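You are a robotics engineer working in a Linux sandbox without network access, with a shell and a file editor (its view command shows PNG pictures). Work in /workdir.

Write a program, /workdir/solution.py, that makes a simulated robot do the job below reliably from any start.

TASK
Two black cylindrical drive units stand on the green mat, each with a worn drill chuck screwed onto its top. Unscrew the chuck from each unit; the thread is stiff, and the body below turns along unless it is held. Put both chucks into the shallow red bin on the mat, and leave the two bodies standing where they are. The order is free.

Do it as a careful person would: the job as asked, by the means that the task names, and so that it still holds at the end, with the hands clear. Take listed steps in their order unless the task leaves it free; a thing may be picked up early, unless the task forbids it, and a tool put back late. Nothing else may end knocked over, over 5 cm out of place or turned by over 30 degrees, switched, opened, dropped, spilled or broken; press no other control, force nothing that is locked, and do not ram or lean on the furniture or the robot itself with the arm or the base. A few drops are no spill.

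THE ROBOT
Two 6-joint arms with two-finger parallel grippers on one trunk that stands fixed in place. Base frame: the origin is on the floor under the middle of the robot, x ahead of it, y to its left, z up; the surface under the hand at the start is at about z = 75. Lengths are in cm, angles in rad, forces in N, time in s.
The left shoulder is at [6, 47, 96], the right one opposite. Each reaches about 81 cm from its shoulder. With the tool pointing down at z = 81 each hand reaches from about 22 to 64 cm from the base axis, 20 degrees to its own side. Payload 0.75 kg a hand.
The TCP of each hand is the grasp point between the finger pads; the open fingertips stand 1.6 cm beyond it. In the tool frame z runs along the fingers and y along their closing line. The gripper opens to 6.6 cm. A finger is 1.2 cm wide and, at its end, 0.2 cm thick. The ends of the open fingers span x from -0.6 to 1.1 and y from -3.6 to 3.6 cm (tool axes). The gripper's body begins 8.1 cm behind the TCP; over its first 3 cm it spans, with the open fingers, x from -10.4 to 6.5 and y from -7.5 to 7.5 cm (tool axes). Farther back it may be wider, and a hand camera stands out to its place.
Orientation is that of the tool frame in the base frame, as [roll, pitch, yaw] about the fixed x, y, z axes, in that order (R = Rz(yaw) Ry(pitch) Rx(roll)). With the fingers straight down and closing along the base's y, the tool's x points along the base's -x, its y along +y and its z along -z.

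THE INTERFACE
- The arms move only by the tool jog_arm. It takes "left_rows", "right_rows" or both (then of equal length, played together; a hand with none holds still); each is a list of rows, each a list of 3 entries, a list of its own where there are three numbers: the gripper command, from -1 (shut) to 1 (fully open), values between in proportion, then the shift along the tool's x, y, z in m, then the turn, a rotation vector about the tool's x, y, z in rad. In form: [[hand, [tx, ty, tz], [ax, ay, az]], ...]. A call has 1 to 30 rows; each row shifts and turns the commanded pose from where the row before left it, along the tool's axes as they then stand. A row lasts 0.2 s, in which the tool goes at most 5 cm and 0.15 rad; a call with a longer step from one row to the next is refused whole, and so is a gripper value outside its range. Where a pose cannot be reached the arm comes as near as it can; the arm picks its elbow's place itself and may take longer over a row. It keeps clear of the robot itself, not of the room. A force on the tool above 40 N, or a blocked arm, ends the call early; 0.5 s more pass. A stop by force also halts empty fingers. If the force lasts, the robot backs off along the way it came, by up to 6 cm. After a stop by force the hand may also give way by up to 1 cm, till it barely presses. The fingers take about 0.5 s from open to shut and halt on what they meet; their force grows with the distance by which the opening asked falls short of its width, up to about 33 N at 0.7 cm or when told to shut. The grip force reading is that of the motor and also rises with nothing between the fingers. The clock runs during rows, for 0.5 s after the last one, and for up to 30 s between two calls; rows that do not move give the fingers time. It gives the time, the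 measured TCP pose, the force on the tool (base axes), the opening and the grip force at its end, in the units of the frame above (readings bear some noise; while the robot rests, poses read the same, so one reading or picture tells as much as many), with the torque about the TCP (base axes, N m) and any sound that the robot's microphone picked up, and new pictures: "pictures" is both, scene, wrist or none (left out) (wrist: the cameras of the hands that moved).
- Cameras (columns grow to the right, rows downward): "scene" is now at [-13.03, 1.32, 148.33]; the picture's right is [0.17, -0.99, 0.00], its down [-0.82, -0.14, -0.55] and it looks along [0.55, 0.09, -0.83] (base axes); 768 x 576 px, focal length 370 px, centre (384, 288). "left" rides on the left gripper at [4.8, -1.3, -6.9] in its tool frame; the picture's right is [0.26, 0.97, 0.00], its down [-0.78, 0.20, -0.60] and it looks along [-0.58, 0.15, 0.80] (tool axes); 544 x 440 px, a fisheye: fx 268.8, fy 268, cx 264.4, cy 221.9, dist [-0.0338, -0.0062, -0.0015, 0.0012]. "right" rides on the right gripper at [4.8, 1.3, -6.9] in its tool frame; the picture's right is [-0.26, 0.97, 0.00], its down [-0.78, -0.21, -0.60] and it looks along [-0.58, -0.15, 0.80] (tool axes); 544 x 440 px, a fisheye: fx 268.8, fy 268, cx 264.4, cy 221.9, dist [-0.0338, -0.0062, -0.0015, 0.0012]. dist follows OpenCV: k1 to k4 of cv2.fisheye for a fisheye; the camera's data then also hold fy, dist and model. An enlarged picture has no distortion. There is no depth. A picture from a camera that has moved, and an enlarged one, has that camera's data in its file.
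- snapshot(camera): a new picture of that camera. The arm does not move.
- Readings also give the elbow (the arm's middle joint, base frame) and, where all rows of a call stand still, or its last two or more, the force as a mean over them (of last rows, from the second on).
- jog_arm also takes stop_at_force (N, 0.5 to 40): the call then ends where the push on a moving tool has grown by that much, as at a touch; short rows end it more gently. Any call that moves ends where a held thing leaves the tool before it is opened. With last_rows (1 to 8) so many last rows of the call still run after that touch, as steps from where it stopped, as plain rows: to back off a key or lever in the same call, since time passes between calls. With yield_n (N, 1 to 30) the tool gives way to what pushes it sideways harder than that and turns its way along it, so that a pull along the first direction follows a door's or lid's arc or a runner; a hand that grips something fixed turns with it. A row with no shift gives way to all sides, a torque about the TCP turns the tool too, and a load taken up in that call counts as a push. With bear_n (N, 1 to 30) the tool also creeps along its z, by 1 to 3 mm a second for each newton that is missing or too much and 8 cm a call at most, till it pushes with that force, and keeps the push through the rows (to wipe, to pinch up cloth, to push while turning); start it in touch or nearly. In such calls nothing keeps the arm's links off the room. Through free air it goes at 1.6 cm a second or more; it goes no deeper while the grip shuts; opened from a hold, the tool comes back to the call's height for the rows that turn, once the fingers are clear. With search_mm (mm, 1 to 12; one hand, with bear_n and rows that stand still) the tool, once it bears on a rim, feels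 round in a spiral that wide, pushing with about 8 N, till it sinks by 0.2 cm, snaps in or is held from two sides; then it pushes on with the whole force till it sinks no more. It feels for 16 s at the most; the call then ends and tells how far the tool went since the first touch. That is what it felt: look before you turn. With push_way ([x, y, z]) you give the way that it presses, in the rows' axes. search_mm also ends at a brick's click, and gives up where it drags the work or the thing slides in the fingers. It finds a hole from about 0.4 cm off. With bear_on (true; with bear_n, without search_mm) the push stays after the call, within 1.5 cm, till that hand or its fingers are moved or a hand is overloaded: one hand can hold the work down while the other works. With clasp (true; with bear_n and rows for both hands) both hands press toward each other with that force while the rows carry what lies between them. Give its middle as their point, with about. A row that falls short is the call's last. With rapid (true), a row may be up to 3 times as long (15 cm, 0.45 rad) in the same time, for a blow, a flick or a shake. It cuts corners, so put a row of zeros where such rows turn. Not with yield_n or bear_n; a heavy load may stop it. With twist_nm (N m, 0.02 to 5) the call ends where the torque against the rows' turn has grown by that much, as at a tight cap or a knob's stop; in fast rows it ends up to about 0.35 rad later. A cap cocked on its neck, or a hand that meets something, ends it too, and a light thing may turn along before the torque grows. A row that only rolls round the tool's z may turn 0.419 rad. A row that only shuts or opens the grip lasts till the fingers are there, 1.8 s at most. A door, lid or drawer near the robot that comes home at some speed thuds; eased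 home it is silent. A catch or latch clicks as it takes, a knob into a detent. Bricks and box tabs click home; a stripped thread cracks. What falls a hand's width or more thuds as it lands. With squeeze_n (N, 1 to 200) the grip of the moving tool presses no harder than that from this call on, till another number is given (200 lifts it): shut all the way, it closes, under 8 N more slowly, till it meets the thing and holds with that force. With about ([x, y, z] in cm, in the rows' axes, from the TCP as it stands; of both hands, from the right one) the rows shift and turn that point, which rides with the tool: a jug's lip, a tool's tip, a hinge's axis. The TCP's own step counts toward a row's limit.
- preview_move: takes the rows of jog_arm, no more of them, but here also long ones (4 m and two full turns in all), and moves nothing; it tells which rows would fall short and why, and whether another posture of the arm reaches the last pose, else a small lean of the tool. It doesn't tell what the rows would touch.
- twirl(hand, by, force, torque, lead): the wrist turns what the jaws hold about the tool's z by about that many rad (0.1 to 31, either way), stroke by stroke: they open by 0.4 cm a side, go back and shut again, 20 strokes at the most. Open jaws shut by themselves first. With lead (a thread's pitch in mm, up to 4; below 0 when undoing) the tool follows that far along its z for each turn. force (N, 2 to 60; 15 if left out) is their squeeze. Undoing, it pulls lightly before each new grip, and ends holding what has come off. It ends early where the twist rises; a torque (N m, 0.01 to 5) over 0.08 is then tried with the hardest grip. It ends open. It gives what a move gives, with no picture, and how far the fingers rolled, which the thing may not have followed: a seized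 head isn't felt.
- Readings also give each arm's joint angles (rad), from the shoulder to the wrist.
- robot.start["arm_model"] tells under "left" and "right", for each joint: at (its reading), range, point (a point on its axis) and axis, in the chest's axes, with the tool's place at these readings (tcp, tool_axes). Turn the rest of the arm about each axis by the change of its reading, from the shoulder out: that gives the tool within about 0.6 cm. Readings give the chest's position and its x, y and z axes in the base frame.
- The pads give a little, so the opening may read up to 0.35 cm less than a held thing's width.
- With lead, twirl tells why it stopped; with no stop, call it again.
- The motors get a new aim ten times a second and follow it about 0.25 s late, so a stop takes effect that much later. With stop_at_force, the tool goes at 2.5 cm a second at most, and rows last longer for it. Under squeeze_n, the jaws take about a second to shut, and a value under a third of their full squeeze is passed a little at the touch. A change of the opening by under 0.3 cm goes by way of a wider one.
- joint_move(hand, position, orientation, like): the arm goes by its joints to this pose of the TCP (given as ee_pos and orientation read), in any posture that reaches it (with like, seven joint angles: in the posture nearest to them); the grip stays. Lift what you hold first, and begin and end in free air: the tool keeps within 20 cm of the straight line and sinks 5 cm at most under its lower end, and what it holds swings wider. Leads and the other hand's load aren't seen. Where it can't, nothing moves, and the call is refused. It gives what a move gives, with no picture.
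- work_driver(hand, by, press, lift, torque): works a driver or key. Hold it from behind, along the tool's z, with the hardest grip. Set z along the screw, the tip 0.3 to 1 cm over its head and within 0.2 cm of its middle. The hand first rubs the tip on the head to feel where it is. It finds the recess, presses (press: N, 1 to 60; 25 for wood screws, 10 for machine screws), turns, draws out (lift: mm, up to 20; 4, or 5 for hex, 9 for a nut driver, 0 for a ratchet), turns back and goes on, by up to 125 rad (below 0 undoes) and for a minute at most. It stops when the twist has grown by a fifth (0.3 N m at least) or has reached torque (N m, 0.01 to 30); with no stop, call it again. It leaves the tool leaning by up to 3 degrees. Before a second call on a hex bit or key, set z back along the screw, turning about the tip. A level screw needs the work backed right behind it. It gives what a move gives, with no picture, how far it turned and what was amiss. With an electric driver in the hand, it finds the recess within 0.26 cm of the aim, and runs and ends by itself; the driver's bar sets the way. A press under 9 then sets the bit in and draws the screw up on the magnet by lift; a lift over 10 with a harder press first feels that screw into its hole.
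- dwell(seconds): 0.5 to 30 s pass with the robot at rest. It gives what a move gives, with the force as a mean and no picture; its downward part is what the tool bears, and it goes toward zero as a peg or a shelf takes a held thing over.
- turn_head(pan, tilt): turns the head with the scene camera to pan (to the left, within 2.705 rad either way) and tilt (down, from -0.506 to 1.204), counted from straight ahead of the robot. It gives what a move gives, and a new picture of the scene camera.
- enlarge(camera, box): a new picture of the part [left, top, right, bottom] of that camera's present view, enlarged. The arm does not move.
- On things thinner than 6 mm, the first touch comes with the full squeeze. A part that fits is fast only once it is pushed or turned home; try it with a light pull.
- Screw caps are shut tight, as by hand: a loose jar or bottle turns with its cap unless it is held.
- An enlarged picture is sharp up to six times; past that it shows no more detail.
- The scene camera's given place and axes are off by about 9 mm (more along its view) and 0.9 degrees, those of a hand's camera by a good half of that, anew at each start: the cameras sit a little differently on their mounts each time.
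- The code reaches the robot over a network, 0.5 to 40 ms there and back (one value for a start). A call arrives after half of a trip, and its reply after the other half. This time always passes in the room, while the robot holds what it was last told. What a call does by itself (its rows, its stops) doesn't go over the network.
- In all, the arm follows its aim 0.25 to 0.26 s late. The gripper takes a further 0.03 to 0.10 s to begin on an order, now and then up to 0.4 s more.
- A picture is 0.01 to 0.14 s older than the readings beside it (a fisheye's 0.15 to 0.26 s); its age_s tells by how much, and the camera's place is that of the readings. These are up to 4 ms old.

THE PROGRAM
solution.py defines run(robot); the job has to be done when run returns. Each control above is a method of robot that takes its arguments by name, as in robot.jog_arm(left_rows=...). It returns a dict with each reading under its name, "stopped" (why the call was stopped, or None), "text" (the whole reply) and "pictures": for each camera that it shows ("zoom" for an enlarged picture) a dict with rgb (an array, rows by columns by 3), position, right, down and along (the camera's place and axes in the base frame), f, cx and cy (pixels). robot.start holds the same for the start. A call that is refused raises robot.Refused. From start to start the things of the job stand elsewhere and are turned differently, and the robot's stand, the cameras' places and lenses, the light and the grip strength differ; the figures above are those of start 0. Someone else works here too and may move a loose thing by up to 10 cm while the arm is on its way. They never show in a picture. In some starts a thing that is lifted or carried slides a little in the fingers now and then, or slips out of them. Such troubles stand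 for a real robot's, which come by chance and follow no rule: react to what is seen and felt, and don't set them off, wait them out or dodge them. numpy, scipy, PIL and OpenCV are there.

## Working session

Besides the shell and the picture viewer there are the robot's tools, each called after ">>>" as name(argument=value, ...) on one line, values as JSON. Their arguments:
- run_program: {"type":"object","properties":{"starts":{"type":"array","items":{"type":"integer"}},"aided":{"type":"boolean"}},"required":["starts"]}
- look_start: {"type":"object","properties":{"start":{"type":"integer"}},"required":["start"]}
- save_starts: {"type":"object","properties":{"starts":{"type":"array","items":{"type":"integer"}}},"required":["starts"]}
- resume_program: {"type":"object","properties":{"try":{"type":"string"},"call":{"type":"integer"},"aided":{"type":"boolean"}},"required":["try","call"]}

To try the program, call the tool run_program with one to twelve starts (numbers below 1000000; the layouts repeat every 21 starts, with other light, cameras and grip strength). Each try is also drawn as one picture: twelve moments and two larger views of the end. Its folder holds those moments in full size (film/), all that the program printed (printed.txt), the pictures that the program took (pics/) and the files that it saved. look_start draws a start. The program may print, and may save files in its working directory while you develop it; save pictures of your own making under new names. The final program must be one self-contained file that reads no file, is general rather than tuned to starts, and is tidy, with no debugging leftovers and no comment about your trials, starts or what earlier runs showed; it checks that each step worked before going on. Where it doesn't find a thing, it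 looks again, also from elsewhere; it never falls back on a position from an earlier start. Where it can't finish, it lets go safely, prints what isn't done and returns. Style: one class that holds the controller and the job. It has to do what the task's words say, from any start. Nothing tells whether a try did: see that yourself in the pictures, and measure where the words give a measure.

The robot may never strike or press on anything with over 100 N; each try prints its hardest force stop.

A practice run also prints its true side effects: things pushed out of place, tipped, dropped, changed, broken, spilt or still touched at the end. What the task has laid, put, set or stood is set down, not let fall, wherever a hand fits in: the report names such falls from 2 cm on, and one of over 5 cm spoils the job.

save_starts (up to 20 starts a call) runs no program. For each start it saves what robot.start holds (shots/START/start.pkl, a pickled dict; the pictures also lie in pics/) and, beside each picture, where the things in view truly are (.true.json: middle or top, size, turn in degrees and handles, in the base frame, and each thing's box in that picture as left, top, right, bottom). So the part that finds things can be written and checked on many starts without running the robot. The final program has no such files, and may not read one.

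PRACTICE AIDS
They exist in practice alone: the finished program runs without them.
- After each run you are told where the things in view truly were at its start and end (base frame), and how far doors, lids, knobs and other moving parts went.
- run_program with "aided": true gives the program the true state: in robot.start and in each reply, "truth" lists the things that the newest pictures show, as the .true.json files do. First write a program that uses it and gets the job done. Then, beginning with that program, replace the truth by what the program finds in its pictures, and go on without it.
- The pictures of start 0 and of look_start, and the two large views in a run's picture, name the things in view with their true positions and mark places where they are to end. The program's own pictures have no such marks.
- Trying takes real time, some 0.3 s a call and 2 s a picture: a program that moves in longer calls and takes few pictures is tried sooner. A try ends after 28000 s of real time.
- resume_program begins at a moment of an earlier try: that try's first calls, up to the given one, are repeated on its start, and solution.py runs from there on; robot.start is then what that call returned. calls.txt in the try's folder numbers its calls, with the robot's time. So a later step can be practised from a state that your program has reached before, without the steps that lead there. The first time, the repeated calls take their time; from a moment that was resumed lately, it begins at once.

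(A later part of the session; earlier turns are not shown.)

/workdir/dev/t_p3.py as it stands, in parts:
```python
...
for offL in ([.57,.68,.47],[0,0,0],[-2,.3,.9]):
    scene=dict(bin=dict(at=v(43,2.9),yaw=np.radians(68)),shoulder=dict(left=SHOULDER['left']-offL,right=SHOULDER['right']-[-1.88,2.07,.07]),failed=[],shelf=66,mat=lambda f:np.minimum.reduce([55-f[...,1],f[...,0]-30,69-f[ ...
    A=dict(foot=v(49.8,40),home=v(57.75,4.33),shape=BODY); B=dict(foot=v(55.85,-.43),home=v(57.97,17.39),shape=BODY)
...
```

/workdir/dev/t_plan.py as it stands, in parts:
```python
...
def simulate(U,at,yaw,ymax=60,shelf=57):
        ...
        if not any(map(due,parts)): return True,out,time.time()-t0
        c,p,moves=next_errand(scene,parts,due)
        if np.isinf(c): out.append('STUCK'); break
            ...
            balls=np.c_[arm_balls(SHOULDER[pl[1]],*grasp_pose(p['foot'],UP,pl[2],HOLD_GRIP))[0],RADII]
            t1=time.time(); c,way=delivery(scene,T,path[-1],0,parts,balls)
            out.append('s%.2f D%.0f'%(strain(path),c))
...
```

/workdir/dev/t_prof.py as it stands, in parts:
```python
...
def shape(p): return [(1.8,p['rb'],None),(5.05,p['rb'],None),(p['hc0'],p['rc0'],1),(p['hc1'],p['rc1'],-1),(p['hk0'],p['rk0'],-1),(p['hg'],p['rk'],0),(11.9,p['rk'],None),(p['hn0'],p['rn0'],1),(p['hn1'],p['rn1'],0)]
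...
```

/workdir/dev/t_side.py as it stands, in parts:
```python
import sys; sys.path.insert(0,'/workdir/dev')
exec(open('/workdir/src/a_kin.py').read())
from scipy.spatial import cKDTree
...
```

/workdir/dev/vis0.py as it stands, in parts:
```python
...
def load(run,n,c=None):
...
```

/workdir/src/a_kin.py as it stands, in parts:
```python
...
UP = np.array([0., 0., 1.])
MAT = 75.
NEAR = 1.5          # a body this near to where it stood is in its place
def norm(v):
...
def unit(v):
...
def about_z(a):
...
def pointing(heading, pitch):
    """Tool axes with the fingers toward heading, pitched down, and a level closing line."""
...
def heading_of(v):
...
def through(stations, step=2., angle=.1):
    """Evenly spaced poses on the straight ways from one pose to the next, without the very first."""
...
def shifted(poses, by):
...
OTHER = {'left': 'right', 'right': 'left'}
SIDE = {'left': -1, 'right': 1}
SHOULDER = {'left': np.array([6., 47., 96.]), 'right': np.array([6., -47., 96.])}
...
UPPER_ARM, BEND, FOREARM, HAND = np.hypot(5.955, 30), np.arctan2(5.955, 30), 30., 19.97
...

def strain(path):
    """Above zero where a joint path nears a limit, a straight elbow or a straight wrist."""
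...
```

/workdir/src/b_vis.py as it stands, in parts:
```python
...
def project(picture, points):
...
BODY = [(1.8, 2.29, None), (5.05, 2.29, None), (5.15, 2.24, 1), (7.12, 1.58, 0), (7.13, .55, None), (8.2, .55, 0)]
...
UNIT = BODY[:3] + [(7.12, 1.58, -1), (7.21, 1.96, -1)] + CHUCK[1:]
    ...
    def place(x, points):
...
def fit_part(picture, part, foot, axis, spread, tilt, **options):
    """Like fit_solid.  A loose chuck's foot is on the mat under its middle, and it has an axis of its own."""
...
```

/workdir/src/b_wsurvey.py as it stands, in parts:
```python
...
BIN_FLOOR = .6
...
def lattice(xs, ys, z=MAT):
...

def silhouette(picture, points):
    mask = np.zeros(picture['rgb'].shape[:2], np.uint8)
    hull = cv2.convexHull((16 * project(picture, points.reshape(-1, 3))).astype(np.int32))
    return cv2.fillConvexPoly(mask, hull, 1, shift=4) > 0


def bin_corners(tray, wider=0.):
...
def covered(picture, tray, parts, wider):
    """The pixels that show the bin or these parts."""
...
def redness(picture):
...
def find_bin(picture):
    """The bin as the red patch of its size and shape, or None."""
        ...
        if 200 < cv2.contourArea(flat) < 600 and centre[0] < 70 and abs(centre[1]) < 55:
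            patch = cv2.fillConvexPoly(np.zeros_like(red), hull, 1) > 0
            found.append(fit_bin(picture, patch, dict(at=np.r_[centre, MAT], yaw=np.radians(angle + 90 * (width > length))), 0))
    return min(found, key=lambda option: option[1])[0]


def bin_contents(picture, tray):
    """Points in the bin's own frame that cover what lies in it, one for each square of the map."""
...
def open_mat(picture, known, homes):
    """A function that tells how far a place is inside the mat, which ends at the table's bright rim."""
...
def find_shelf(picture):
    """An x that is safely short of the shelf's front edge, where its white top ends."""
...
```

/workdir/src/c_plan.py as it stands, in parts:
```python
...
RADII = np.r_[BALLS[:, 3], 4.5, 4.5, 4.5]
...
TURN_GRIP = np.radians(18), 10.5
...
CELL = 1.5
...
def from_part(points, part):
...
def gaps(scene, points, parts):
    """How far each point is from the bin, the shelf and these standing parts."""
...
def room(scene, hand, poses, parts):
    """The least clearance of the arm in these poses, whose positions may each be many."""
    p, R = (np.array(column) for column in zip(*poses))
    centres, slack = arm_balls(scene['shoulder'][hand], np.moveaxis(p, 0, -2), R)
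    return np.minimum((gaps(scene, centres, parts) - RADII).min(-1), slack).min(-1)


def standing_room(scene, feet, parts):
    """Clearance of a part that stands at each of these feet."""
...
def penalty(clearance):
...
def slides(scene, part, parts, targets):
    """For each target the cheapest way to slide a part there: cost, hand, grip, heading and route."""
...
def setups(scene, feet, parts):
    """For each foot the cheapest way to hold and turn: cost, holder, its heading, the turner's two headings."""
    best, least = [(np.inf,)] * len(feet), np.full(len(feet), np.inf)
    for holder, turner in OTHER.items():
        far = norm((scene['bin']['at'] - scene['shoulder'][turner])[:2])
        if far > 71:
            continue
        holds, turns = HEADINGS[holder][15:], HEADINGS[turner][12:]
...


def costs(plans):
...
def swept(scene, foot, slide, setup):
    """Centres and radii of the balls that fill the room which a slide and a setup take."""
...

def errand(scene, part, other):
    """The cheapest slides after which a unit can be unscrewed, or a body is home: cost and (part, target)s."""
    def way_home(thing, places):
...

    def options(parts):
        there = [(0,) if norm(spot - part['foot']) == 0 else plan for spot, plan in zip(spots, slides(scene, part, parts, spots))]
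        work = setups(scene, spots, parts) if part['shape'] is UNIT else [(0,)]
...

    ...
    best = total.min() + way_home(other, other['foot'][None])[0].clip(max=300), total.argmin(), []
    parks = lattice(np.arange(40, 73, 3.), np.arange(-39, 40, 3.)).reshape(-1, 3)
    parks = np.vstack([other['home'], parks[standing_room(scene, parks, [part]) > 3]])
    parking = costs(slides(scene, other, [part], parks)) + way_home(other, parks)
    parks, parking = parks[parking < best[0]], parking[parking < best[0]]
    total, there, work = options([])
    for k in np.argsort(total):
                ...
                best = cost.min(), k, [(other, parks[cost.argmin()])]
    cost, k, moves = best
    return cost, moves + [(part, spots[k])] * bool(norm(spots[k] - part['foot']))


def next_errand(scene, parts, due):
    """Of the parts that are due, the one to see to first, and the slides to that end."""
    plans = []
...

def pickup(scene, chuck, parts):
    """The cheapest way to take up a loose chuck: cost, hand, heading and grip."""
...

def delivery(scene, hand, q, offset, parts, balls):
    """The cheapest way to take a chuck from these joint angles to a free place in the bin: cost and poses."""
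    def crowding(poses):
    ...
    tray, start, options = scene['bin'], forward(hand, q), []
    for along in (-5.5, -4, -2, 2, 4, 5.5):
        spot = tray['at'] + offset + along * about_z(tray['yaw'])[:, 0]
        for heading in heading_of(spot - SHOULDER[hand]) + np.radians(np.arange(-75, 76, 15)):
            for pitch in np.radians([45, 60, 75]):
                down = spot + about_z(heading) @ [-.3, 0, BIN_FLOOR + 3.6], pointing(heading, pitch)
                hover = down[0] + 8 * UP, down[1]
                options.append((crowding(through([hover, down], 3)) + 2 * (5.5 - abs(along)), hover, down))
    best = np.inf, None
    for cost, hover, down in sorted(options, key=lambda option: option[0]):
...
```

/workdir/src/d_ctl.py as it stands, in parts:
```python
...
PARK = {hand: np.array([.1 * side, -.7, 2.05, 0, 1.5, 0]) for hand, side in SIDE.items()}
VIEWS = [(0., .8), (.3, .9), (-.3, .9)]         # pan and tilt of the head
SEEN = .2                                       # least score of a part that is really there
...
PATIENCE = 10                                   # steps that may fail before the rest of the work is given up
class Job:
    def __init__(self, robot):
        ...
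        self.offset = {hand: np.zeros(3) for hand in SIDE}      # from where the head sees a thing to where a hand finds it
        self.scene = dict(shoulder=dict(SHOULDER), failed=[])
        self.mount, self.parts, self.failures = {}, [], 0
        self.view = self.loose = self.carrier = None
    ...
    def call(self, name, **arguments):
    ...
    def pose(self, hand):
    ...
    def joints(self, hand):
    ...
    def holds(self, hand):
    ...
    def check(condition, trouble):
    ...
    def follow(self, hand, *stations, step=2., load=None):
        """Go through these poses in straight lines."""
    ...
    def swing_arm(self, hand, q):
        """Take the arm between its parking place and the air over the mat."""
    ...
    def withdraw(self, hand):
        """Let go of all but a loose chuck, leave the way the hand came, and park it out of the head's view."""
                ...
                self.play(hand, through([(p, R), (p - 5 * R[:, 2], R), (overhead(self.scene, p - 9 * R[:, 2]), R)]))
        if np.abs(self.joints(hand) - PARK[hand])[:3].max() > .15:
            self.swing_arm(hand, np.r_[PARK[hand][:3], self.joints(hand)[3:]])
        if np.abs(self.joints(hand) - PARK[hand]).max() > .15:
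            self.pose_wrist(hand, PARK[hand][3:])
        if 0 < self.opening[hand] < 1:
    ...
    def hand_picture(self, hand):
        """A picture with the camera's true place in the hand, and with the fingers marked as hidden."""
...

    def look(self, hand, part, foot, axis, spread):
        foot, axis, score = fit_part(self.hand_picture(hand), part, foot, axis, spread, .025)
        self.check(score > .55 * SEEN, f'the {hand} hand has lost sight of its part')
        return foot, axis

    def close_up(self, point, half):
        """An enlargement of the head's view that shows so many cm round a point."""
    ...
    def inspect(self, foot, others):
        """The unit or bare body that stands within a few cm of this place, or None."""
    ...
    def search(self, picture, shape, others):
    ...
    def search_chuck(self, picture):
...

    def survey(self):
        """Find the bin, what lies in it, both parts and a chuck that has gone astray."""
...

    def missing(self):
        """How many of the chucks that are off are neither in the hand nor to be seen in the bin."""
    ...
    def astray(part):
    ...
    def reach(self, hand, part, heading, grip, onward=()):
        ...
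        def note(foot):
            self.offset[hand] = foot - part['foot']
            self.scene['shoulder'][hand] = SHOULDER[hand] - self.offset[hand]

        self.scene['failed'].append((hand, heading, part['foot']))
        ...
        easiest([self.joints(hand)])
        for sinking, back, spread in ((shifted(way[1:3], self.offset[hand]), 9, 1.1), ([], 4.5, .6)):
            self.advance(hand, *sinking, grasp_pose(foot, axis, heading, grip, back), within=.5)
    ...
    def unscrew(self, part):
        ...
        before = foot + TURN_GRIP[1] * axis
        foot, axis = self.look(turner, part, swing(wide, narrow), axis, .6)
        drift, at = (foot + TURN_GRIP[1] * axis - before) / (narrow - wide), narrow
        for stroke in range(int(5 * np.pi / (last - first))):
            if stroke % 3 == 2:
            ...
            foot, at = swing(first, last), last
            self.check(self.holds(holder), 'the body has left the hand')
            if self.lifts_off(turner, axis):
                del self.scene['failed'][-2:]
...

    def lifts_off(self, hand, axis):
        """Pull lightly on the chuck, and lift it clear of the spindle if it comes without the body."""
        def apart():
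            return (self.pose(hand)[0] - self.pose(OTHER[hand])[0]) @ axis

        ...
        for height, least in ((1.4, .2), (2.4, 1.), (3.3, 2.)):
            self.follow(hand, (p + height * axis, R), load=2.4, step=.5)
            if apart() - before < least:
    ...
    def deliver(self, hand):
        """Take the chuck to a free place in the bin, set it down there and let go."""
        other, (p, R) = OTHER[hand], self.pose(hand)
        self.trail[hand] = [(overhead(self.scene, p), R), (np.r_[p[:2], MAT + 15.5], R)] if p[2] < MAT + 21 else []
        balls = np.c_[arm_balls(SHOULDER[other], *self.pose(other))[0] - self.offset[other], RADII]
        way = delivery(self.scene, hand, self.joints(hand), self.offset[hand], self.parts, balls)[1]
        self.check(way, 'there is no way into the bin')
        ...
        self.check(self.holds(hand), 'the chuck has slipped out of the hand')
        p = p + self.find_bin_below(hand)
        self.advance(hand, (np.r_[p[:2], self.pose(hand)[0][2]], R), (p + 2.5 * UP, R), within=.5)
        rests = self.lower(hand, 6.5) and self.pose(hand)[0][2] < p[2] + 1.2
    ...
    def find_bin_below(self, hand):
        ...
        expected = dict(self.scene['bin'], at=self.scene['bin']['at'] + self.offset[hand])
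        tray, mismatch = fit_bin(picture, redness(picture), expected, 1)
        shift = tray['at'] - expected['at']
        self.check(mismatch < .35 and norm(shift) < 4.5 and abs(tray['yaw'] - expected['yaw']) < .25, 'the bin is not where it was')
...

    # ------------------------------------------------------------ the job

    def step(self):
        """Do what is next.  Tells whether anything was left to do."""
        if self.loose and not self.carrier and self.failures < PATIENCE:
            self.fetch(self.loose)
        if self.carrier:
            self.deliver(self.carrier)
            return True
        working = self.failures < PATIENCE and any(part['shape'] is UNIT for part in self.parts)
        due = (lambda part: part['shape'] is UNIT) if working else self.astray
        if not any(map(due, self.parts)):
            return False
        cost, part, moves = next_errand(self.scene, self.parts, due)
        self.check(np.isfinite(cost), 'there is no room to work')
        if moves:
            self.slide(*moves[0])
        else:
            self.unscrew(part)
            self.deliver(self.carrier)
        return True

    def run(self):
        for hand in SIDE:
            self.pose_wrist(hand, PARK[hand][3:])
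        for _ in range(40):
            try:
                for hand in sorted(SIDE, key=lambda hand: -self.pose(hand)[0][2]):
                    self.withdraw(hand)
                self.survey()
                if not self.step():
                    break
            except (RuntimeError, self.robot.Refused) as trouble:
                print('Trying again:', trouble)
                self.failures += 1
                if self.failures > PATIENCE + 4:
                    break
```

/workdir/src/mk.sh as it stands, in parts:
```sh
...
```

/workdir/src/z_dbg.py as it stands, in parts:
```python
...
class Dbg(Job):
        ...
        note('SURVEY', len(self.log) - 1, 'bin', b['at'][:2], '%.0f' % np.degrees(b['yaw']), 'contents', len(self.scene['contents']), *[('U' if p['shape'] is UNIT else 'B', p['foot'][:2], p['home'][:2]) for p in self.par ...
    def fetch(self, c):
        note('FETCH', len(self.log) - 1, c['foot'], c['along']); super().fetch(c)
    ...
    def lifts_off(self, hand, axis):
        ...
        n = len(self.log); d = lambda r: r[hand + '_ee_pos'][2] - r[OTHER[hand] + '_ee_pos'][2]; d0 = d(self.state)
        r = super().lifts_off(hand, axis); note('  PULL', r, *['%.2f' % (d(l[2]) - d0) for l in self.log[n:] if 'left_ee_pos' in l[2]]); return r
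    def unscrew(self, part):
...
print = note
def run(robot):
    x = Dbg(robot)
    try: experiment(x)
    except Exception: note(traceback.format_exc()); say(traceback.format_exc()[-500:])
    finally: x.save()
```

```bash
cd /workdir; sed -n '/^TROUBLE 632/,$p' runs/021_start10/log.txt | grep -E "truth|SLIDE|REACH|UNSC|DELIV|TROUB|closed|SURVEY" | sed -E 's/p \[[^]]*\] [-0-9]+\/[0-9]+//' | cut -c1-170 | head -40; echo; grep -E "truth|SLIDE|REACH|UNSC|DELIV|TROUB" runs/021_start0/log.txt | sed -E 's/p \[[^]]*\] [-0-9]+\/[0-9]+//' | cut -c1-150 | awk 'NR<9 || (NR>17 && NR<34)'; python3 -c "
import pickle
m=pickle.load(open('runs/021_start0/log.pkl','rb'))[0][2]['arm_model']
for j in m['right']['joints']: print(j)
"
```

```text
TROUBLE 632 a pose is out of reach
   truth 633 d [54.9, 9.5, 78.6] -141/1 k [54.8, 9.5, 85.6] 141/1  d [53.3, -8.3, 78.6] 81/0 k [37.7, -6.7, 77.4] 155/90
   truth 647 d [54.5, 11.0, 78.6] -116/0 k [54.5, 11.0, 85.6] 166/0  d [53.3, -8.3, 78.6] 81/0 k [37.7, -6.7, 77.4] 155/90
SURVEY 647 bin [43.6  -1.32] 49 contents 108 ('B', array([55.52, -8.  ]), array([ 52.19, -18.48])) ('U', array([56.75, 11.49]), array([65.79,  6.86]))
SLIDE 647 [56.75 11.49] [53.5 10.5]
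REACH 647 left heading -90 pitch 43
  closed left 4.48
   truth 663 d [51.6, 9.5, 78.6] -116/0 k [51.6, 9.5, 85.6] 165/0  d [53.3, -8.3, 78.6] 81/0 k [37.7, -6.7, 77.4] 155/90
   truth 672 d [51.6, 9.5, 78.6] -116/0 k [51.6, 9.5, 85.6] 165/0  d [53.3, -8.3, 78.6] 81/0 k [37.7, -6.7, 77.4] 155/90
SURVEY 672 bin [43.52 -1.21] 49 contents 108 ('B', array([55.52, -8.  ]), array([ 52.19, -18.48])) ('U', array([53.82,  9.97]), array([65.79,  6.86]))
SLIDE 672 [55.52 -8.  ] [ 43. -21.]
REACH 672 right heading 80 pitch 24
TROUBLE 677 the right hand has lost sight of its part
   truth 678 d [51.6, 9.5, 78.6] -116/0 k [51.6, 9.5, 85.6] 165/0  d [50.0, -14.4, 78.6] 82/0 k [37.7, -6.7, 77.4] 155/90
   truth 686 d [51.6, 9.5, 78.6] -116/0 k [51.6, 9.5, 85.6] 165/0  d [50.0, -14.4, 78.6] 82/0 k [37.7, -6.7, 77.4] 155/90
SURVEY 686 bin [43.56 -1.31] 49 contents 108 ('B', array([ 52.2 , -14.21]), array([ 52.19, -18.48])) ('U', array([53.8 ,  9.97]), array([65.79,  6.86]))
SLIDE 686 [ 52.2  -14.21] [ 58. -24.]
REACH 686 right heading 60 pitch 24
  closed right 4.07
   truth 703 d [51.6, 9.5, 78.6] -116/0 k [51.6, 9.5, 85.6] 165/0  d [56.5, -24.2, 78.6] 81/0 k [37.7, -6.7, 77.4] 155/90
   truth 712 d [51.6, 9.5, 78.6] -116/0 k [51.6, 9.5, 85.6] 165/0  d [56.5, -24.2, 78.6] 81/0 k [37.7, -6.7, 77.4] 155/90
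SURVEY 712 bin [43.51 -1.31] 49 contents 108 ('B', array([ 58.84, -24.12]), array([ 52.19, -18.48])) ('U', array([53.8 ,  9.97]), array([65.79,  6.86]))
SLIDE 712 [53.8   9.97] [61.  0.]
REACH 712 left heading -60 pitch 25
  closed left 3.93
   truth 728 d [58.6, -0.3, 78.7] -94/3 k [58.9, -0.5, 85.7] 164/3  d [56.5, -24.2, 78.6] 81/0 k [37.7, -6.7, 77.4] 155/90
   truth 737 d [58.6, -0.2, 78.6] -97/0 k [58.6, -0.2, 85.6] 165/0  d [56.5, -24.2, 78.6] 81/0 k [37.7, -6.7, 77.4] 155/90
SURVEY 737 bin [43.6  -1.13] 49 contents 109 ('B', array([ 58.85, -24.13]), array([ 52.19, -18.48])) ('U', array([60.98,  0.18]), array([65.79,  6.86]))
UNSCREW 737
REACH 737 right heading 70 pitch 24
  closed right 4.1
REACH 750 left heading -75 pitch 18
  closed left 3.95
   truth 770 d [58.8, -0.4, 78.7] -98/1 k [58.8, -0.5, 85.6] -171/1  d [56.5, -24.2, 78.6] 81/0 k [37.7, -6.7, 77.4] 155/90
  closed left 3.96
   truth 778 d [58.9, -0.5, 78.6] -99/1 k [59.0, -0.5, 85.6] -140/1  d [56.5, -24.2, 78.6] 81/0 k [37.7, -6.7, 77.4] 155/90
  closed right 4.1
  closed left 3.88
   truth 790 d [59.0, -0.6, 78.6] -99/0 k [59.1, -0.6, 85.6] -112/0  d [56.5, -24.2, 78.6] 81/0 k [37.7, -6.7, 77.4] 155/90
  closed left 3.9

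   truth 6 d [59.9, 4.7, 78.6] -162/0 k [59.9, 4.7, 85.5] -162/0  d [59.8, -4.4, 78.6] -159/0 k [59.8, -4.4, 85.5] -159/0
SLIDE 6 [58.99 -4.29] [47.5 -7.5]
REACH 6 right heading 60 pitch 24
   truth 24 d [59.9, 4.7, 78.6] -162/0 k [59.9, 4.7, 85.5] -162/0  d [48.4, -7.4, 78.6] -158/0 k [48.4, -7.4, 85.5] -158/0
   truth 33 d [59.9, 4.7, 78.6] -162/0 k [59.9, 4.7, 85.5] -162/0  d [48.4, -7.4, 78.6] -158/0 k [48.4, -7.4, 85.5] -158/0
UNSCREW 33
REACH 33 right heading 100 pitch 24
REACH 43 left heading -80 pitch 18
   truth 141 d [59.9, 4.7, 78.6] -162/0 k [59.9, 4.7, 85.5] -162/0  d [48.4, -6.9, 78.6] -158/1 k [48.3, -6.9, 85.7] -53/1
DELIVER 144
   truth 154 d [59.9, 4.7, 78.6] -162/0 k [59.9, 4.7, 85.5] -162/0  d [48.4, -6.9, 78.6] -158/1 k [43.7, 11.8, 77.4] -63/90
   truth 167 d [59.9, 4.7, 78.6] -162/0 k [59.9, 4.7, 85.5] -162/0  d [48.4, -7.0, 78.6] -158/0 k [43.7, 11.8, 77.4] -63/90
SLIDE 167 [47.89 -6.97] [ 40. -12.]
REACH 167 right heading 70 pitch 24
   truth 183 d [59.9, 4.7, 78.6] -162/0 k [59.9, 4.7, 85.5] -162/0  d [40.2, -11.6, 78.6] -157/0 k [43.7, 11.8, 77.4] -63/90
   truth 192 d [59.9, 4.7, 78.6] -162/0 k [59.9, 4.7, 85.5] -162/0  d [40.3, -11.6, 78.6] -157/0 k [43.7, 11.8, 77.4] -63/90
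SLIDE 192 [59.07  4.67] [58.   4.5]
REACH 192 left heading -70 pitch 25
   truth 206 d [58.6, 4.1, 78.7] -162/2 k [58.7, 3.9, 85.6] -162/2  d [40.3, -11.6, 78.6] -157/0 k [43.7, 11.8, 77.4] -63/90
   truth 215 d [58.6, 4.2, 78.6] -162/0 k [58.6, 4.2, 85.5] -162/0  d [40.3, -11.6, 78.6] -157/0 k [43.7, 11.8, 77.4] -63/90
UNSCREW 215
REACH 215 right heading 65 pitch 24
TROUBLE 218 the part is out of the right hand's reach
   truth 219 d [58.6, 4.2, 78.6] -162/0 k [58.6, 4.2, 85.5] -162/0  d [40.3, -11.6, 78.6] -157/0 k [43.7, 11.8, 77.4] -63/90Traceback (most recent call last):
  File "<string>", line 4, in <module>
    for j in m['right']['joints']: print(j)
             ~~~~~~~~~~^^^^^^^^^^
KeyError: 'joints'
```

```bash
cd /workdir; cat > dev/t_looks.py <<'E'
exec(open('dev/lib.py').read())
from collections import defaultdict
D=defaultdict(list)
for run in sys.argv[1:]:
    for n,pic,mount,name,foot,axis,spread,tilt,f,a,s in pickle.load(open(run+'/fits.pkl','rb')):
        if 'dist' in pic and np.max(spread)!=.7:
            mid=7.4 if name=='U' else 5
            D[name,float(np.max(spread))].append((s,norm(f+mid*a-foot-mid*axis),np.degrees(np.arccos(a[2])),np.degrees(np.arccos(np.clip(a@axis,-1,1))),run[9:],n))
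for k,v in sorted(D.items()):
    A=np.array([x[:4] for x in v]); print(k,len(v),'score',np.percentile(A[:,0],[0,2,10,50]),'move',np.percentile(A[:,1],[50,90,98,100]),'tilt',np.percentile(A[:,2],[50,90,98,100]),'dtilt',np.percentile(A[:,3],[50,98,100]))
    print('      low:',' '.join('%s/%d:%.2f,%.1f,%.0f'%(x[4],x[5],x[0],x[1],x[2]) for x in sorted(v)[:7]))
E
python3 dev/t_looks.py runs/021_start*
```

```text
('B', 0.6) 31 score [0.07 0.08 0.27 0.38] move [0.21 0.43 1.06 1.86] tilt [2.62 3.57 4.54 4.69] dtilt [0.72 2.37 2.66]
      low: start16/185:0.07,0.5,1 start4/352:0.09,1.9,3 start9/176:0.16,0.2,4 start1/404:0.27,0.4,4 start1/351:0.28,0.3,4 start1/378:0.29,0.3,3 start11/441:0.30,0.2,1
('B', 1.1) 32 score [0.03 0.08 0.26 0.4 ] move [0.98 3.26 3.74 4.1 ] tilt [2.1  3.33 3.98 4.84] dtilt [1.06 2.74 2.94]
      low: start10/677:0.03,2.6,2 start4/350:0.11,4.1,1 start16/182:0.22,3.3,1 start9/172:0.25,0.4,3 start6/570:0.28,2.2,2 start1/349:0.29,1.3,3 start0/422:0.31,3.5,2
('B', 2.5) 32 score [0.31 0.32 0.37 0.48] move [1.71 3.29 3.63 3.65] tilt [1.99 3.86 4.5  4.58] dtilt [1.99 4.5  4.58]
      low: start11/437:0.31,1.8,2 start1/346:0.32,3.3,4 start9/170:0.35,0.6,4 start1/373:0.37,2.6,5 start1/400:0.37,3.5,2 start16/180:0.42,1.6,2 start11/412:0.43,1.5,2
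('U', 0.4) 380 score [0.07 0.19 0.26 0.36] move [0.15 0.31 0.74 1.69] tilt [ 2.42  3.74  5.24 10.92] dtilt [0.65 2.58 4.52]
      low: start4/79:0.07,0.2,11 start4/61:0.13,0.2,7 start4/69:0.14,0.2,10 start7/470:0.16,0.1,0 start10/55:0.17,0.3,8 start7/490:0.17,0.2,1 start7/506:0.18,0.2,3
('U', 0.6) 114 score [0.17 0.22 0.27 0.37] move [0.24 0.99 1.7  1.99] tilt [2.02 4.06 5.39 6.59] dtilt [0.85 3.08 3.33]
      low: start2/57:0.17,0.8,7 start9/39:0.21,0.1,4 start11/56:0.22,0.6,2 start4/116:0.23,2.0,1 start11/40:0.24,0.1,2 start3/13:0.25,0.7,5 start1/47:0.25,0.2,5
('U', 1.1) 87 score [0.18 0.19 0.3  0.4 ] move [1.13 1.89 2.4  3.54] tilt [2.22 3.94 4.63 4.87] dtilt [1.35 3.64 4.2 ]
      low: start16/50:0.18,2.0,4 start9/37:0.19,0.5,3 start9/227:0.19,0.6,4 start0/11:0.25,3.5,1 start1/45:0.27,1.5,5 start7/11:0.28,1.6,5 start6/158:0.29,1.0,2
('U', 2.5) 88 score [0.32 0.36 0.4  0.5 ] move [1.5  3.22 3.97 4.45] tilt [1.94 4.15 4.84 4.95] dtilt [1.94 4.84 4.95]
      low: start6/294:0.32,1.2,0 start11/209:0.35,1.4,1 start7/244:0.36,1.5,1 start1/222:0.38,3.2,3 start9/44:0.38,2.2,2 start16/48:0.38,1.4,1 start10/753:0.39,0.8,4
```

```bash
cd /workdir; python3 - <<'E'
def sub(f,a,b):
    s=open(f).read(); assert s.count(a)==1,(f,a,s.count(a)); open(f,'w').write(s.replace(a,b))
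K,P,C,S='src/a_kin.py','src/c_plan.py','src/d_ctl.py','src/b_wsurvey.py'
sub(K,'''def strain(path):''','''def raised(hand, p, R, height):
    """The pose so much higher to which the shoulder lifts the arm, without folding the elbow against its friction."""
    arm = p - HAND * R[:, 2] - SHOULDER[hand]
    return p - arm + unit(arm + height * UP) * (norm(arm) + .03 * height), R


def strain(path):''')
# planner
sub(P,'''    return np.minimum((gaps(scene, centres, parts) - RADII).min(-1), slack).min(-1)
''','''    return np.minimum((gaps(scene, centres, parts) - RADII).min((-2, -1)) + scene['leeway'] / 2, slack.min(-1) + scene['leeway'])
''')
sub(P,'''    """The least clearance of the arm in these poses, whose positions may each be many."""''','''    """The least clearance of the arm in these poses, whose positions may each be many.  Leeway makes margins smaller."""''')
sub(P,'''    """For each foot the cheapest way to hold and turn: cost, holder, its heading, the turner's two headings."""
''','''    """For each foot the cheapest way to hold and turn: cost, holder, its heading, the turner's two headings.

    The first foot is where the unit stands, which is worth some leeway.
    """
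    scene = dict(scene, leeway=scene['leeway'] + .7 * (np.arange(len(feet)) == 0))
''')
sub(P,'''    parks = lattice(np.arange(40, 73, 3.), np.arange(-39, 40, 3.)).reshape(-1, 3)
    parks = np.vstack([other['home'], parks[standing_room(scene, parks, [part]) > 3]])
    parking = costs(slides(scene, other, [part], parks)) + way_home(other, parks)
    parks, parking = parks[parking < best[0]], parking[parking < best[0]]
''','''    parks, parking = detours(other, part)
    parks, parking = parks[parking < best[0]], parking[parking < best[0]]
''')
sub(P,'''    def options(parts):
''','''    def detours(thing, beside):
        """Free places, and the cost of sliding a thing there and later home."""
        places = lattice(np.arange(40, 73, 3.), np.arange(-39, 40, 3.)).reshape(-1, 3)
        places = np.vstack([thing['home'], places[standing_room(scene, places, [beside]) > 3]])
        return places, costs(slides(scene, thing, [beside], places)) + way_home(thing, places)

    def options(parts):
''')
sub(P,'''    cost, k, moves = best
    return cost, moves''','''    cost, k, moves = best
    if np.isinf(cost):          # to a place where the other hand, or another grip, can take over
        places, total = detours(part, other)
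        total[norm(places - part['foot']) < 5] = np.inf
        return total.min() + 400, [(part, places[total.argmin()])]
    return cost, moves''')
sub(P,'''def delivery(scene, hand, q, offset, parts, balls):
    """The cheapest way to take a chuck from these joint angles to a free place in the bin: cost and poses."""''','''def bin_places(scene):
    """Places on the bin's floor, each with its cost."""
    tray = scene['bin']
    return [(tray['at'] + about_z(tray['yaw']) @ [along, 0, BIN_FLOOR], 2 * (5.5 - abs(along))) for along in (-5.5, -4, -2, 2, 4, 5.5)]


def mat_places(scene, parts):
    """Free places on the mat, each with its cost."""
    places = lattice(np.arange(40, 57, 8.), np.arange(-36, 37, 12.)).reshape(-1, 3)
    return [(place, 0) for place in places[standing_room(scene, places, parts) > 4]]


def delivery(scene, hand, q, offset, parts, balls, places):
    """The cheapest way to take a chuck from these joint angles to one of these places: cost and poses."""''')
sub(P,'''    for along in (-5.5, -4, -2, 2, 4, 5.5):
        spot = tray['at'] + offset + along * about_z(tray['yaw'])[:, 0]
        for heading in heading_of(spot - SHOULDER[hand]) + np.radians(np.arange(-75, 76, 15)):
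            for pitch in np.radians([45, 60, 75]):
                down = spot + about_z(heading) @ [-.3, 0, BIN_FLOOR + 3.6], pointing(heading, pitch)
                hover = down[0] + 8 * UP, down[1]
                options.append((crowding(through([hover, down], 3)) + 2 * (5.5 - abs(along)), hover, down))
''','''    for place, cost in places:
        for heading in heading_of(place - SHOULDER[hand]) + np.radians(np.arange(-75, 76, 15)):
            for pitch in np.radians([45, 60, 75]):
                down = place + offset + about_z(heading) @ [-.3, 0, 3.6], pointing(heading, pitch)
                hover = down[0] + 8 * UP, down[1]
                options.append((cost + crowding(through([hover, down], 3)), hover, down))
''')
# controller
sub(C,'''        self.scene = dict(shoulder=dict(SHOULDER), failed=[])
''','''        self.offsets = {hand: [] for hand in SIDE}
        self.scene = dict(shoulder=dict(SHOULDER), failed=[], leeway=0.)
''')
sub(C,'''        if np.abs(self.joints(hand) - PARK[hand])[:3].max() > .15:
            self.swing_arm(hand, np.r_[PARK[hand][:3], self.joints(hand)[3:]])
        if np.abs(self.joints(hand) - PARK[hand]).max() > .15:
''','''        if self.parts and np.abs(self.joints(hand) - PARK[hand])[:3].max() > .15:
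            self.swing_arm(hand, np.r_[PARK[hand][:3], self.joints(hand)[3:]])
        if self.carrier != hand and np.abs(self.joints(hand) - PARK[hand]).max() > .15:
''')
sub(C,'''    def look(self, hand, part, foot, axis, spread):
        foot, axis, score = fit_part(self.hand_picture(hand), part, foot, axis, spread, .025)
        self.check(score > .55 * SEEN, f'the {hand} hand has lost sight of its part')
        return foot, axis
''','''    def look(self, hand, part, foot, axis, spread):
        """Foot and axis of a part as the hand sees them.  One that the other hand holds can be trusted to be there."""
        *found, score = fit_part(self.hand_picture(hand), part, foot, axis, spread, .025)
        self.check(score > .7 * SEEN or spread < .5, f'the {hand} hand has lost sight of its part')
        return found if score > .7 * SEEN else (foot, axis)
''')
s=open(C).read(); a=s.index('    def survey(self):'); b=s.index('    def missing(self):')
s=s[:a]+'''    def overview(self, pan, tilt):
        self.view = self.call('turn_head', pan=pan, tilt=tilt)['pictures']['scene']
        return self.close_up(np.array([50, 0, MAT]), 42)

    def find_things(self, picture):
        """Find the bin, what lies in it and both parts.  Tells whether they are all in the picture."""
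        tray, found = find_bin(picture), [None, None]
        if tray is None:
            return False
        self.scene['bin'] = tray
        for i, part in enumerate(self.parts):
            found[i] = self.inspect(part['foot'], list(filter(None, found)))
        for i in range(2):
            found[i] = found[i] or self.search(picture, self.parts[i]['shape'] if self.parts else UNIT, list(filter(None, found)))
        if not all(found):
            return False
        if not self.parts:
            self.parts = [dict(part, home=part['foot'], touched=False) for part in found]
            self.scene['shelf'] = find_shelf(self.view)
            self.scene['mat'] = open_mat(picture, covered(picture, tray, found, 2), np.array([part['foot'] for part in found]))
        for part, now in zip(self.parts, found):
            if not part['touched'] and not self.astray(part) and norm(now['foot'] - part['foot']) > NEAR:
                part['home'] = now['foot']          # someone else has put it there
            part.update(now, touched=False)
        self.scene['contents'] = bin_contents(picture, tray)
        return True

    def survey(self):
        """Find everything, from as many views as it takes."""
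        self.check(any(self.find_things(self.overview(*view)) for view in VIEWS), 'the bin and the two units are not all to be seen')
        self.loose = None
        for view in VIEWS:
            if self.missing() > .15 and not self.loose:
                self.loose = self.search_chuck(self.overview(*view))

'''+s[b:]
a=s.index('    # ------------------------------------------------------------ the job')
s=s[:a]+'''    # ------------------------------------------------------------ the job

    def due(self, part):
        """Units come first, while there is patience left; then whatever is out of its place."""
        if self.failures < PATIENCE and any(each['shape'] is UNIT for each in self.parts):
            return part['shape'] is UNIT
        return self.astray(part)

    def busy(self):
        return self.carrier or self.loose and self.failures < PATIENCE or any(map(self.due, self.parts))

    def step(self):
        """Do what is next."""
        self.scene['leeway'] = 0.
        if self.loose and not self.carrier and self.failures < PATIENCE:
            self.fetch(self.loose)
        if not self.carrier:
            for self.scene['leeway'] in (0., 1., 2.):
                cost, part, moves = next_errand(self.scene, self.parts, self.due)
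                if np.isfinite(cost):
                    break
            self.check(np.isfinite(cost), 'there is no room to work')
            if moves:
                return self.slide(*moves[0])
            self.unscrew(part)
        self.deliver(self.carrier)

    def attempt(self, action, *arguments):
        """Tells whether an action went through."""
        try:
            action(*arguments)
        except (RuntimeError, self.robot.Refused) as trouble:
            print('A step failed:', trouble)
            self.failures += 1
            return False
        return True

    def report(self):
        if not self.parts:
            return 'Not done: the bin and the two units were not found.'
        undone = ['a chuck is still on its unit' for part in self.parts if part['shape'] is UNIT]
        undone += ['a body is out of its place' for part in self.parts if self.astray(part)]
        undone += ['a chuck is still in the hand'] * bool(self.carrier)
        undone += ['a chuck is not to be seen in the bin'] * round(self.missing())
        return 'Not done: ' + '; '.join(undone) + '.' if undone else 'Both chucks are in the bin, and the bodies are in their places.'

    def run(self):
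        for rounds_left in range(50)[::-1]:
            hands = sorted(SIDE, key=lambda hand: -self.pose(hand)[0][2])
            ready = all([self.attempt(self.withdraw, hand) for hand in hands]) and self.attempt(self.survey)
            if ready and not self.busy() or self.failures > 2 * PATIENCE or not rounds_left:
                break
            if ready:
                self.attempt(self.step)
        print(self.report())
'''
open(C,'w').write(s)
sub(C,'''            self.scene['shoulder'][hand] = SHOULDER[hand] - self.offset[hand]
''','''            self.offsets[hand].append(self.offset[hand])
            self.scene['shoulder'][hand] = SHOULDER[hand] - np.mean(self.offsets[hand], 0)
''')
sub(C,'self.offset[hand]), 9, 1.1)','self.offset[hand]), 9, 1.5)')
sub(C,'''        foot, axis = self.look(turner, part, swing(wide, narrow), axis, .6)
        drift, at = (foot + TURN_GRIP[1] * axis - before) / (narrow - wide), narrow
''','''        foot, axis = self.look(turner, part, swing(wide, narrow), axis, .6)
        drift, at, held = (foot + TURN_GRIP[1] * axis - before) / (narrow - wide), narrow, self.pose(holder)[0]
''')
sub(C,'''            self.check(self.holds(holder), 'the body has left the hand')
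            if self.lifts_off(turner, axis):''','''            self.trail = {hand: shifted(trail, self.pose(holder)[0] - held) for hand, trail in self.trail.items()}
            held = self.pose(holder)[0]
            self.check(self.holds(holder), 'the body has left the hand')
            if self.lifts_off(turner):''')
sub(C,'def lifts_off(self, hand, axis):','def lifts_off(self, hand):')
sub(C,'return (self.pose(hand)[0] - self.pose(OTHER[hand])[0]) @ axis','return self.pose(hand)[0][2] - self.pose(OTHER[hand])[0][2]')
sub(C,'self.follow(hand, (p + height * axis, R), load=2.4, step=.5)','self.follow(hand, raised(hand, p, R, height), load=2.4, step=.5)')
sub(C,'''        """Take the chuck to a free place in the bin, set it down there and let go."""
        other, (p, R) = OTHER[hand], self.pose(hand)
''','''        """Set the chuck down at a free place in the bin, or on the mat once the work is given up."""
        other, (p, R), giving_up = OTHER[hand], self.pose(hand), self.failures > PATIENCE + 2
        places = mat_places(self.scene, self.parts) if giving_up else bin_places(self.scene)
''')
sub(C,'self.offset[hand], self.parts, balls)[1]','self.offset[hand], self.parts, balls, places)[1]')
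sub(C,'''        p = p + self.find_bin_below(hand)
''','''        p = p if giving_up else p + self.find_bin_below(hand)
''')
sub(C,'''        tray, mismatch = fit_bin(picture, redness(picture), expected, 1)
''','''        red = redness(picture) & ~picture['hidden'] & silhouette(picture, bin_corners(expected, 6))
        red = np.argwhere(cv2.morphologyEx(red.astype(np.uint8), cv2.MORPH_OPEN, np.ones((5, 5), np.uint8)))
        self.check(len(red), 'the bin is not where it was')
        tray, mismatch = fit_bin(picture, filled(picture, red[:, ::-1]), expected, 1)
''')
sub(S,'''def silhouette(picture, points):
    mask = np.zeros(picture['rgb'].shape[:2], np.uint8)
    hull = cv2.convexHull((16 * project(picture, points.reshape(-1, 3))).astype(np.int32))
    return cv2.fillConvexPoly(mask, hull, 1, shift=4) > 0
''','''def filled(picture, pixels):
    """A mask of the convex hull of these pixels."""
    hull = cv2.convexHull(np.ascontiguousarray(16 * pixels, np.int32))
    return cv2.fillConvexPoly(np.zeros(picture['rgb'].shape[:2], np.uint8), hull, 1, shift=4) > 0


def silhouette(picture, points):
    return filled(picture, project(picture, points.reshape(-1, 3)))
''')
sub(S,'''            patch = cv2.fillConvexPoly(np.zeros_like(red), hull, 1) > 0
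            found.append(fit_bin(picture, patch, dict(at=np.r_[centre, MAT], yaw=np.radians(angle + 90 * (width > length))), 0))
''','''            guess = dict(at=np.r_[centre, MAT], yaw=np.radians(angle + 90 * (width > length)))
            found.append(fit_bin(picture, filled(picture, hull), guess, 0))
''')
D='src/z_dbg.py'
sub(D,'def lifts_off(self, hand, axis):','def lifts_off(self, hand):')
sub(D,'super().lifts_off(hand, axis)','super().lifts_off(hand)')
sub(D,'''    def fetch(self, c):''','''    def report(self):
        r = super().report(); say(r); return ''
    def attempt(self, action, *a):
        def loud(*a):
            try: action(*a)
            except self.robot.Refused as e: say('REFUSED', len(self.log) - 1, str(e)[:100]); raise
        return super().attempt(loud, *a)
    def fetch(self, c):''')
open('src/y_run.py','w').write('''

def run(robot):
    Job(robot).run()
''')
T='dev/t_plan.py'
sub(T,'failed=[],','failed=[],leeway=0.,')
sub(T,'0,parts,balls)','0,parts,balls,bin_places(scene))')
sub('dev/t_p3.py','failed=[],','failed=[],leeway=0.,')
E
src/mk.sh x3; python3 dev/t_p3.py | grep -v "^  "; dev/par.sh dev/t_plan.py "$(seq 0 10)" "$(seq 11 20)" | sed -E 's/ T[-0-9./]+//g'
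```

```text
[0.57, 0.68, 0.47]
439.59737690720294 inf (inf,) (np.float64(30.882489474511047), 'left', (np.float64(1.0122909661567112), 3.9), np.float64(-0.6981317007977318))
[0, 0, 0]
439.32037453245465 inf (inf,) (np.float64(30.41649846643222), 'left', (np.float64(1.0122909661567112), 3.9), np.float64(-0.6981317007977318))
[-2, 0.3, 0.9]
80.69829740103235 50.3270560044642 (np.float64(26.35900777794584), 'left', (np.float64(1.0122909661567112), 3.9), np.float64(-0.6981317007977318)) (np.float64(25.443745109211473), 'left', (np.float64(1.0122909661567112), 3.9), np.float64(-0.6981317007977318))
0 True 50s 1>(48,-6)r24/70 c13 [W1 r95 -85:-40 c9 s-0.14 D7 p75 r14] 1>(40,-12)r24/70 c12 0>(55,-3)l25/-70 c18 [W0 r90 -80:-35 c10 s-0.05 D10 p75 r14] 0>(60,5)l43/-60 c24 1>(60,-4)r24/70 c15
1 True 52s 0>(44,-10)r43/90 c12 [W0 r100 -80:-35 c9 s-0.08 D8 p60 r14] 1>(54,2)r43/20 c15 [W1 l-90 90:45 c9 s-0.11 D5 p60 r14] 0>(52,-17)r43/90 c12 1>(61,-6)r43/20 c15
2 True 24s [W1 r90 -65:-35 c30 s0.03 D10 p75 r14] 0>(40,-8)l25/-80 c31 [W0 r105 -75:-30 c9 s-0.13 D8 p60 r14] 0>(55,15)l58/-30 c31
3 True 77s 1>(52,-2)r25/70 c18 [W1 r95 -70:-30 c22 s-0.15 D6 p75 r14] 0>(61,2)l25/-60 c25 1>(61,18)l58/-30 c33 0>(58,0)l25/-60 c17 [W0 r75 -80:-50 c16 s-0.03 D7 p60 r14] 1>(61,33)l24/-50 c13 0>(56,18)l43/-60 c25 0>(46,21)l43/-60 c12 1>(56,5)l58/-30 c21 0>(56,18)l24/-60 c12
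4 True 77s [W1 r85 -95:-50 c9 s-0.28 D7 p75 r14] 1>(40,3)l24/10 c12 0>(54,3)l43/-70 c16 [W0 r80 -95:-50 c9 s-0.14 D12 p75 r14] 0>(66,29)l43/-70 c16 1>(49,6)l24/10 c12
5 True 34s [W0 l-95 85:40 c9 s-0.18 D5 p75 r14] 1>(42,-2)r25/-10 c24 [W1 l-70 105:60 c9 s-0.34 D8 p75 r14] 1>(69,-23)r43/0 c25
6 True 31s 1>(46,9)l24/-60 c11 [W1 l-95 85:40 c9 s-0.07 D6 p75 r14] [W0 r70 -80:-55 c22 s-0.07 D12 p60 r14] 1>(52,10)l24/-20 c11
7 True 11s [W1 l-75 80:50 c24 s-0.11 D7 p60 r14] [W0 r45 -105:-80 c24 s-0.29 D64 p60 r21]
8 True 55s 1>(55,3)l43/-80 c13 [W1 r75 -90:-50 c11 s-0.14 D5 p75 r14] 1>(49,27)l43/-80 c17 0>(55,0)l43/-60 c16 [W0 r85 -85:-40 c10 s-0.06 D10 p60 r14] 0>(66,20)l43/-60 c16 1>(54,12)l24/-80 c13
9 True 63s 1>(55,0)l43/-60 c13 [W1 r85 -85:-40 c10 s-0.06 D7 p75 r14] 1>(40,-6)r24/70 c13 0>(54,-2)l43/-70 c16 [W0 r90 -90:-45 c9 s-0.06 D10 p60 r14] 0>(60,25)l43/-70 c16 1>(57,8)l58/-40 c17
10 True 32s 1>(54,-8)r43/90 c12 [W1 r95 -75:-30 c22 s0.03 D7 p60 r14] 1>(50,-19)r43/90 c12 0>(56,6)l25/-60 c18 [W0 l-90 70:55 c34 s0.00 D7 p75 r14] 0>(63,6)l24/-60 c29
11 True 40s 1>(42,-12)r24/70 c15 [W1 r105 -75:-30 c9 s-0.09 D4 p60 r14] 0>(60,2)l25/-60 c18 [W0 l-70 70:50 c30 s-0.02 D6 p75 r14] 1>(61,-9)r24/70 c14 0>(65,11)l43/-50 c22
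12 True 48s 1>(50,-6)r24/60 c12 [W1 r105 -75:-30 c9 s-0.08 D8 p60 r14] 1>(58,-12)r24/60 c12 0>(48,-4)l25/-70 c32 [W0 r75 -100:-55 c9 s-0.11 D12 p75 r14] 0>(67,22)l58/-40 c23
13 True 35s [W0 l-60 75:55 c29 s-0.27 D4 p75 r14] 1>(46,6)r25/90 c31 [W1 l-105 75:30 c9 s-0.13 D8 p60 r14] 1>(59,-28)r58/40 c26
14 True 40s 0>(55,2)l43/-70 c12 [W0 l-85 85:40 c10 s-0.08 D4 p60 r14] 0>(59,9)l43/-70 c12 1>(55,-3)r43/80 c14 [W1 r90 -75:-35 c11 s-0.05 D7 p60 r14] 1>(62,-20)r43/80 c14
15 True 32s 0>(44,10)l24/10 c11 [W0 l-95 85:40 c9 s-0.06 D3 p60 r14] [W1 r90 -75:-35 c28 s0.02 D31 p45 r14] 0>(51,11)l24/10 c11
16 True 30s 1>(44,-10)r24/-10 c14 [W1 r105 -75:-30 c9 s-0.08 D8 p60 r14] 1>(64,-16)r24/-10 c14 0>(56,3)l25/-80 c20 [W0 r75 -90:-50 c29 s-0.08 D12 p75 r14] 0>(59,5)l58/-40 c31
17 True 29s [W1 r75 -85:-50 c13 s-0.07 D5 p75 r14] 0>(46,4)l43/10 c17 [W0 r85 -95:-50 c9 s-0.30 D10 p75 r14] 0>(61,28)l43/10 c17
18 True 42s 1>(50,-6)r24/90 c15 [W1 r95 -80:-35 c9 s-0.08 D7 p75 r14] 1>(55,-24)r43/80 c14 0>(56,3)l24/-80 c13 [W0 l-85 75:40 c14 s-0.01 D12 p60 r14] 0>(60,9)l24/-80 c13
19 True 45s 1>(49,4)r43/20 c13 [W1 l-90 90:45 c9 s-0.14 D4 p60 r14] 1>(60,-4)r43/20 c13 0>(50,4)l24/-10 c13 [W0 l-95 85:40 c9 s-0.10 D8 p75 r14] 0>(62,10)l24/0 c13
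20 True 56s [W1 r90 -80:-35 c10 s-0.19 D6 p75 r14] 1>(40,0)r24/20 c12 0>(54,2)l25/-80 c20 [W0 r85 -90:-45 c9 s-0.12 D5 p60 r14] 0>(57,18)l58/-30 c19 1>(50,-1)r24/20 c12
```

```bash
cd /workdir; python3 - <<'E'
def sub(f,a,b):
    s=open(f).read(); assert s.count(a)==1,(f,a,s.count(a)); open(f,'w').write(s.replace(a,b))
K,P,C,S='src/a_kin.py','src/c_plan.py','src/d_ctl.py','src/b_wsurvey.py'
s=open(P).read(); a=s.index('def errand('); b=s.index('def pickup(')
s=s[:a]+'''def way_home(scene, part, places, parts=()):
    """Cost of sliding a part's body home from each of these places."""
    away = costs(slides(scene, dict(part, foot=part['home'], shape=BODY), parts, places))
    return np.where(norm(places - part['home']) < NEAR, 0, away)


def parking(scene, part, other):
    """Free places, and the cost of sliding a part to each."""
    places = lattice(np.arange(40, 73, 3.), np.arange(-39, 40, 3.)).reshape(-1, 3)
    places = np.vstack([part['home'], places[standing_room(scene, places, [other]) > 3]])
    return places, costs(slides(scene, part, [other], places))


def errand(scene, part, other):
    """The cheapest slides after which a unit can be unscrewed, or a body is home: cost and (part, target)s."""
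    def options(parts):
        there = [(0,) if norm(spot - part['foot']) == 0 else plan for spot, plan in zip(spots, slides(scene, part, parts, spots))]
        work = setups(scene, spots, parts) if part['shape'] is UNIT else [(0,)]
        return costs(there) + costs(work) + back, there, work

    spots = part['home'][None]
    if part['shape'] is UNIT:
        spots = lattice(np.arange(40, 62, CELL), np.arange(-12, 13, CELL)).reshape(-1, 3)
        spots = np.vstack([part['foot'], spots[standing_room(scene, spots, []) > 1.8]])
    back = way_home(scene, part, spots).clip(max=300)
    total = options([other])[0]
    best = total.min() + way_home(scene, other, other['foot'][None])[0].clip(max=300), total.argmin(), []
    parks, aside = parking(scene, other, part)
    aside += way_home(scene, other, parks)
    parks, aside = parks[aside < best[0]], aside[aside < best[0]]
    total, there, work = options([])
    for k in np.argsort(total):
        if total[k] + aside.min(initial=np.inf) < best[0]:
            balls = swept(scene, spots[k], there[k], work[k])
            clearance = (from_part(balls[:, None, :3], dict(other, foot=parks)) - balls[:, 3:]).min(0)
            cost = total[k] + aside + penalty(clearance - 1)
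            if cost.min() < best[0]:
                best = cost.min(), k, [(other, parks[cost.argmin()])]
    cost, k, moves = best
    return cost, moves + [(part, spots[k])] * bool(norm(spots[k] - part['foot']))


def handover(scene, part, other):
    """Like errand, for a part that no single slide takes far enough: a slide to where another grip can go on."""
    places, cost = parking(scene, part, other)
    onward = way_home(scene, part, places, [other]) if part['shape'] is BODY else 2 * norm(places - [48, 0, MAT])
    cost = np.where(norm(places - part['foot']) > 4, cost + onward, np.inf)
    return cost.min(), [(part, places[cost.argmin()])]


def next_errand(scene, parts, due, planner):
    """Of the parts that are due, the one to see to first, and the slides to that end."""
    plans = []
    for part, other in (parts, parts[::-1]):
        if due(part):
            cost, moves = planner(scene, part, other)
            if part['shape'] is BODY and due(other):
                cost += min(errand(scene, other, dict(part, foot=part['home']))[0], 300)
            plans.append((cost, part, moves))
    return min(plans, key=lambda plan: plan[0])


'''+s[b:]
open(P,'w').write(s)
sub(C,'''            for self.scene['leeway'] in (0., 1., 2.):
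                cost, part, moves = next_errand(self.scene, self.parts, self.due)
''','''            for self.scene['leeway'], planner in ((0, errand), (1, errand), (0, handover), (2, errand), (2, handover)):
                cost, part, moves = next_errand(self.scene, self.parts, self.due, planner)
''')
sub(C,'''        way = delivery(self.scene, hand, self.joints(hand), self.offset[hand], self.parts, balls, places)[1]
''','''        cost, way = delivery(self.scene, hand, self.joints(hand), self.offset[hand], self.parts, balls, places)
        if cost > 25 and self.trail[other]:
            self.withdraw(other)
            return self.deliver(hand)
''')
sub('dev/t_plan.py','next_errand(scene,parts,due)','next_errand(scene,parts,due,errand)')
E
src/mk.sh x3; grep -n "find_bin_below" -A14 src/d_ctl.py | tail -16
```

```text
410-
411:    def find_bin_below(self, hand):
412-        """How far from its expected place the hand sees the bin."""
413-        picture, p = from_above(self.hand_picture(hand)), self.pose(hand)[0]
414-        ball = p + 3.2 * unit(np.random.default_rng(0).normal(size=(100, 3)))
415-        picture['hidden'] |= silhouette(picture, ball[ball[:, 2] < picture['position'][2] - 1])
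416-        expected = dict(self.scene['bin'], at=self.scene['bin']['at'] + self.offset[hand])
417-        red = redness(picture) & ~picture['hidden'] & silhouette(picture, bin_corners(expected, 6))
418-        red = np.argwhere(cv2.morphologyEx(red.astype(np.uint8), cv2.MORPH_OPEN, np.ones((5, 5), np.uint8)))
419-        self.check(len(red), 'the bin is not where it was')
420-        tray, mismatch = fit_bin(picture, filled(picture, red[:, ::-1]), expected, 1)
421-        shift = tray['at'] - expected['at']
422-        self.check(mismatch < .35 and norm(shift) < 4.5 and abs(tray['yaw'] - expected['yaw']) < .25, 'the bin is not where it was')
423-        return shift
424-
425-    # ------------------------------------------------------------ the job
```

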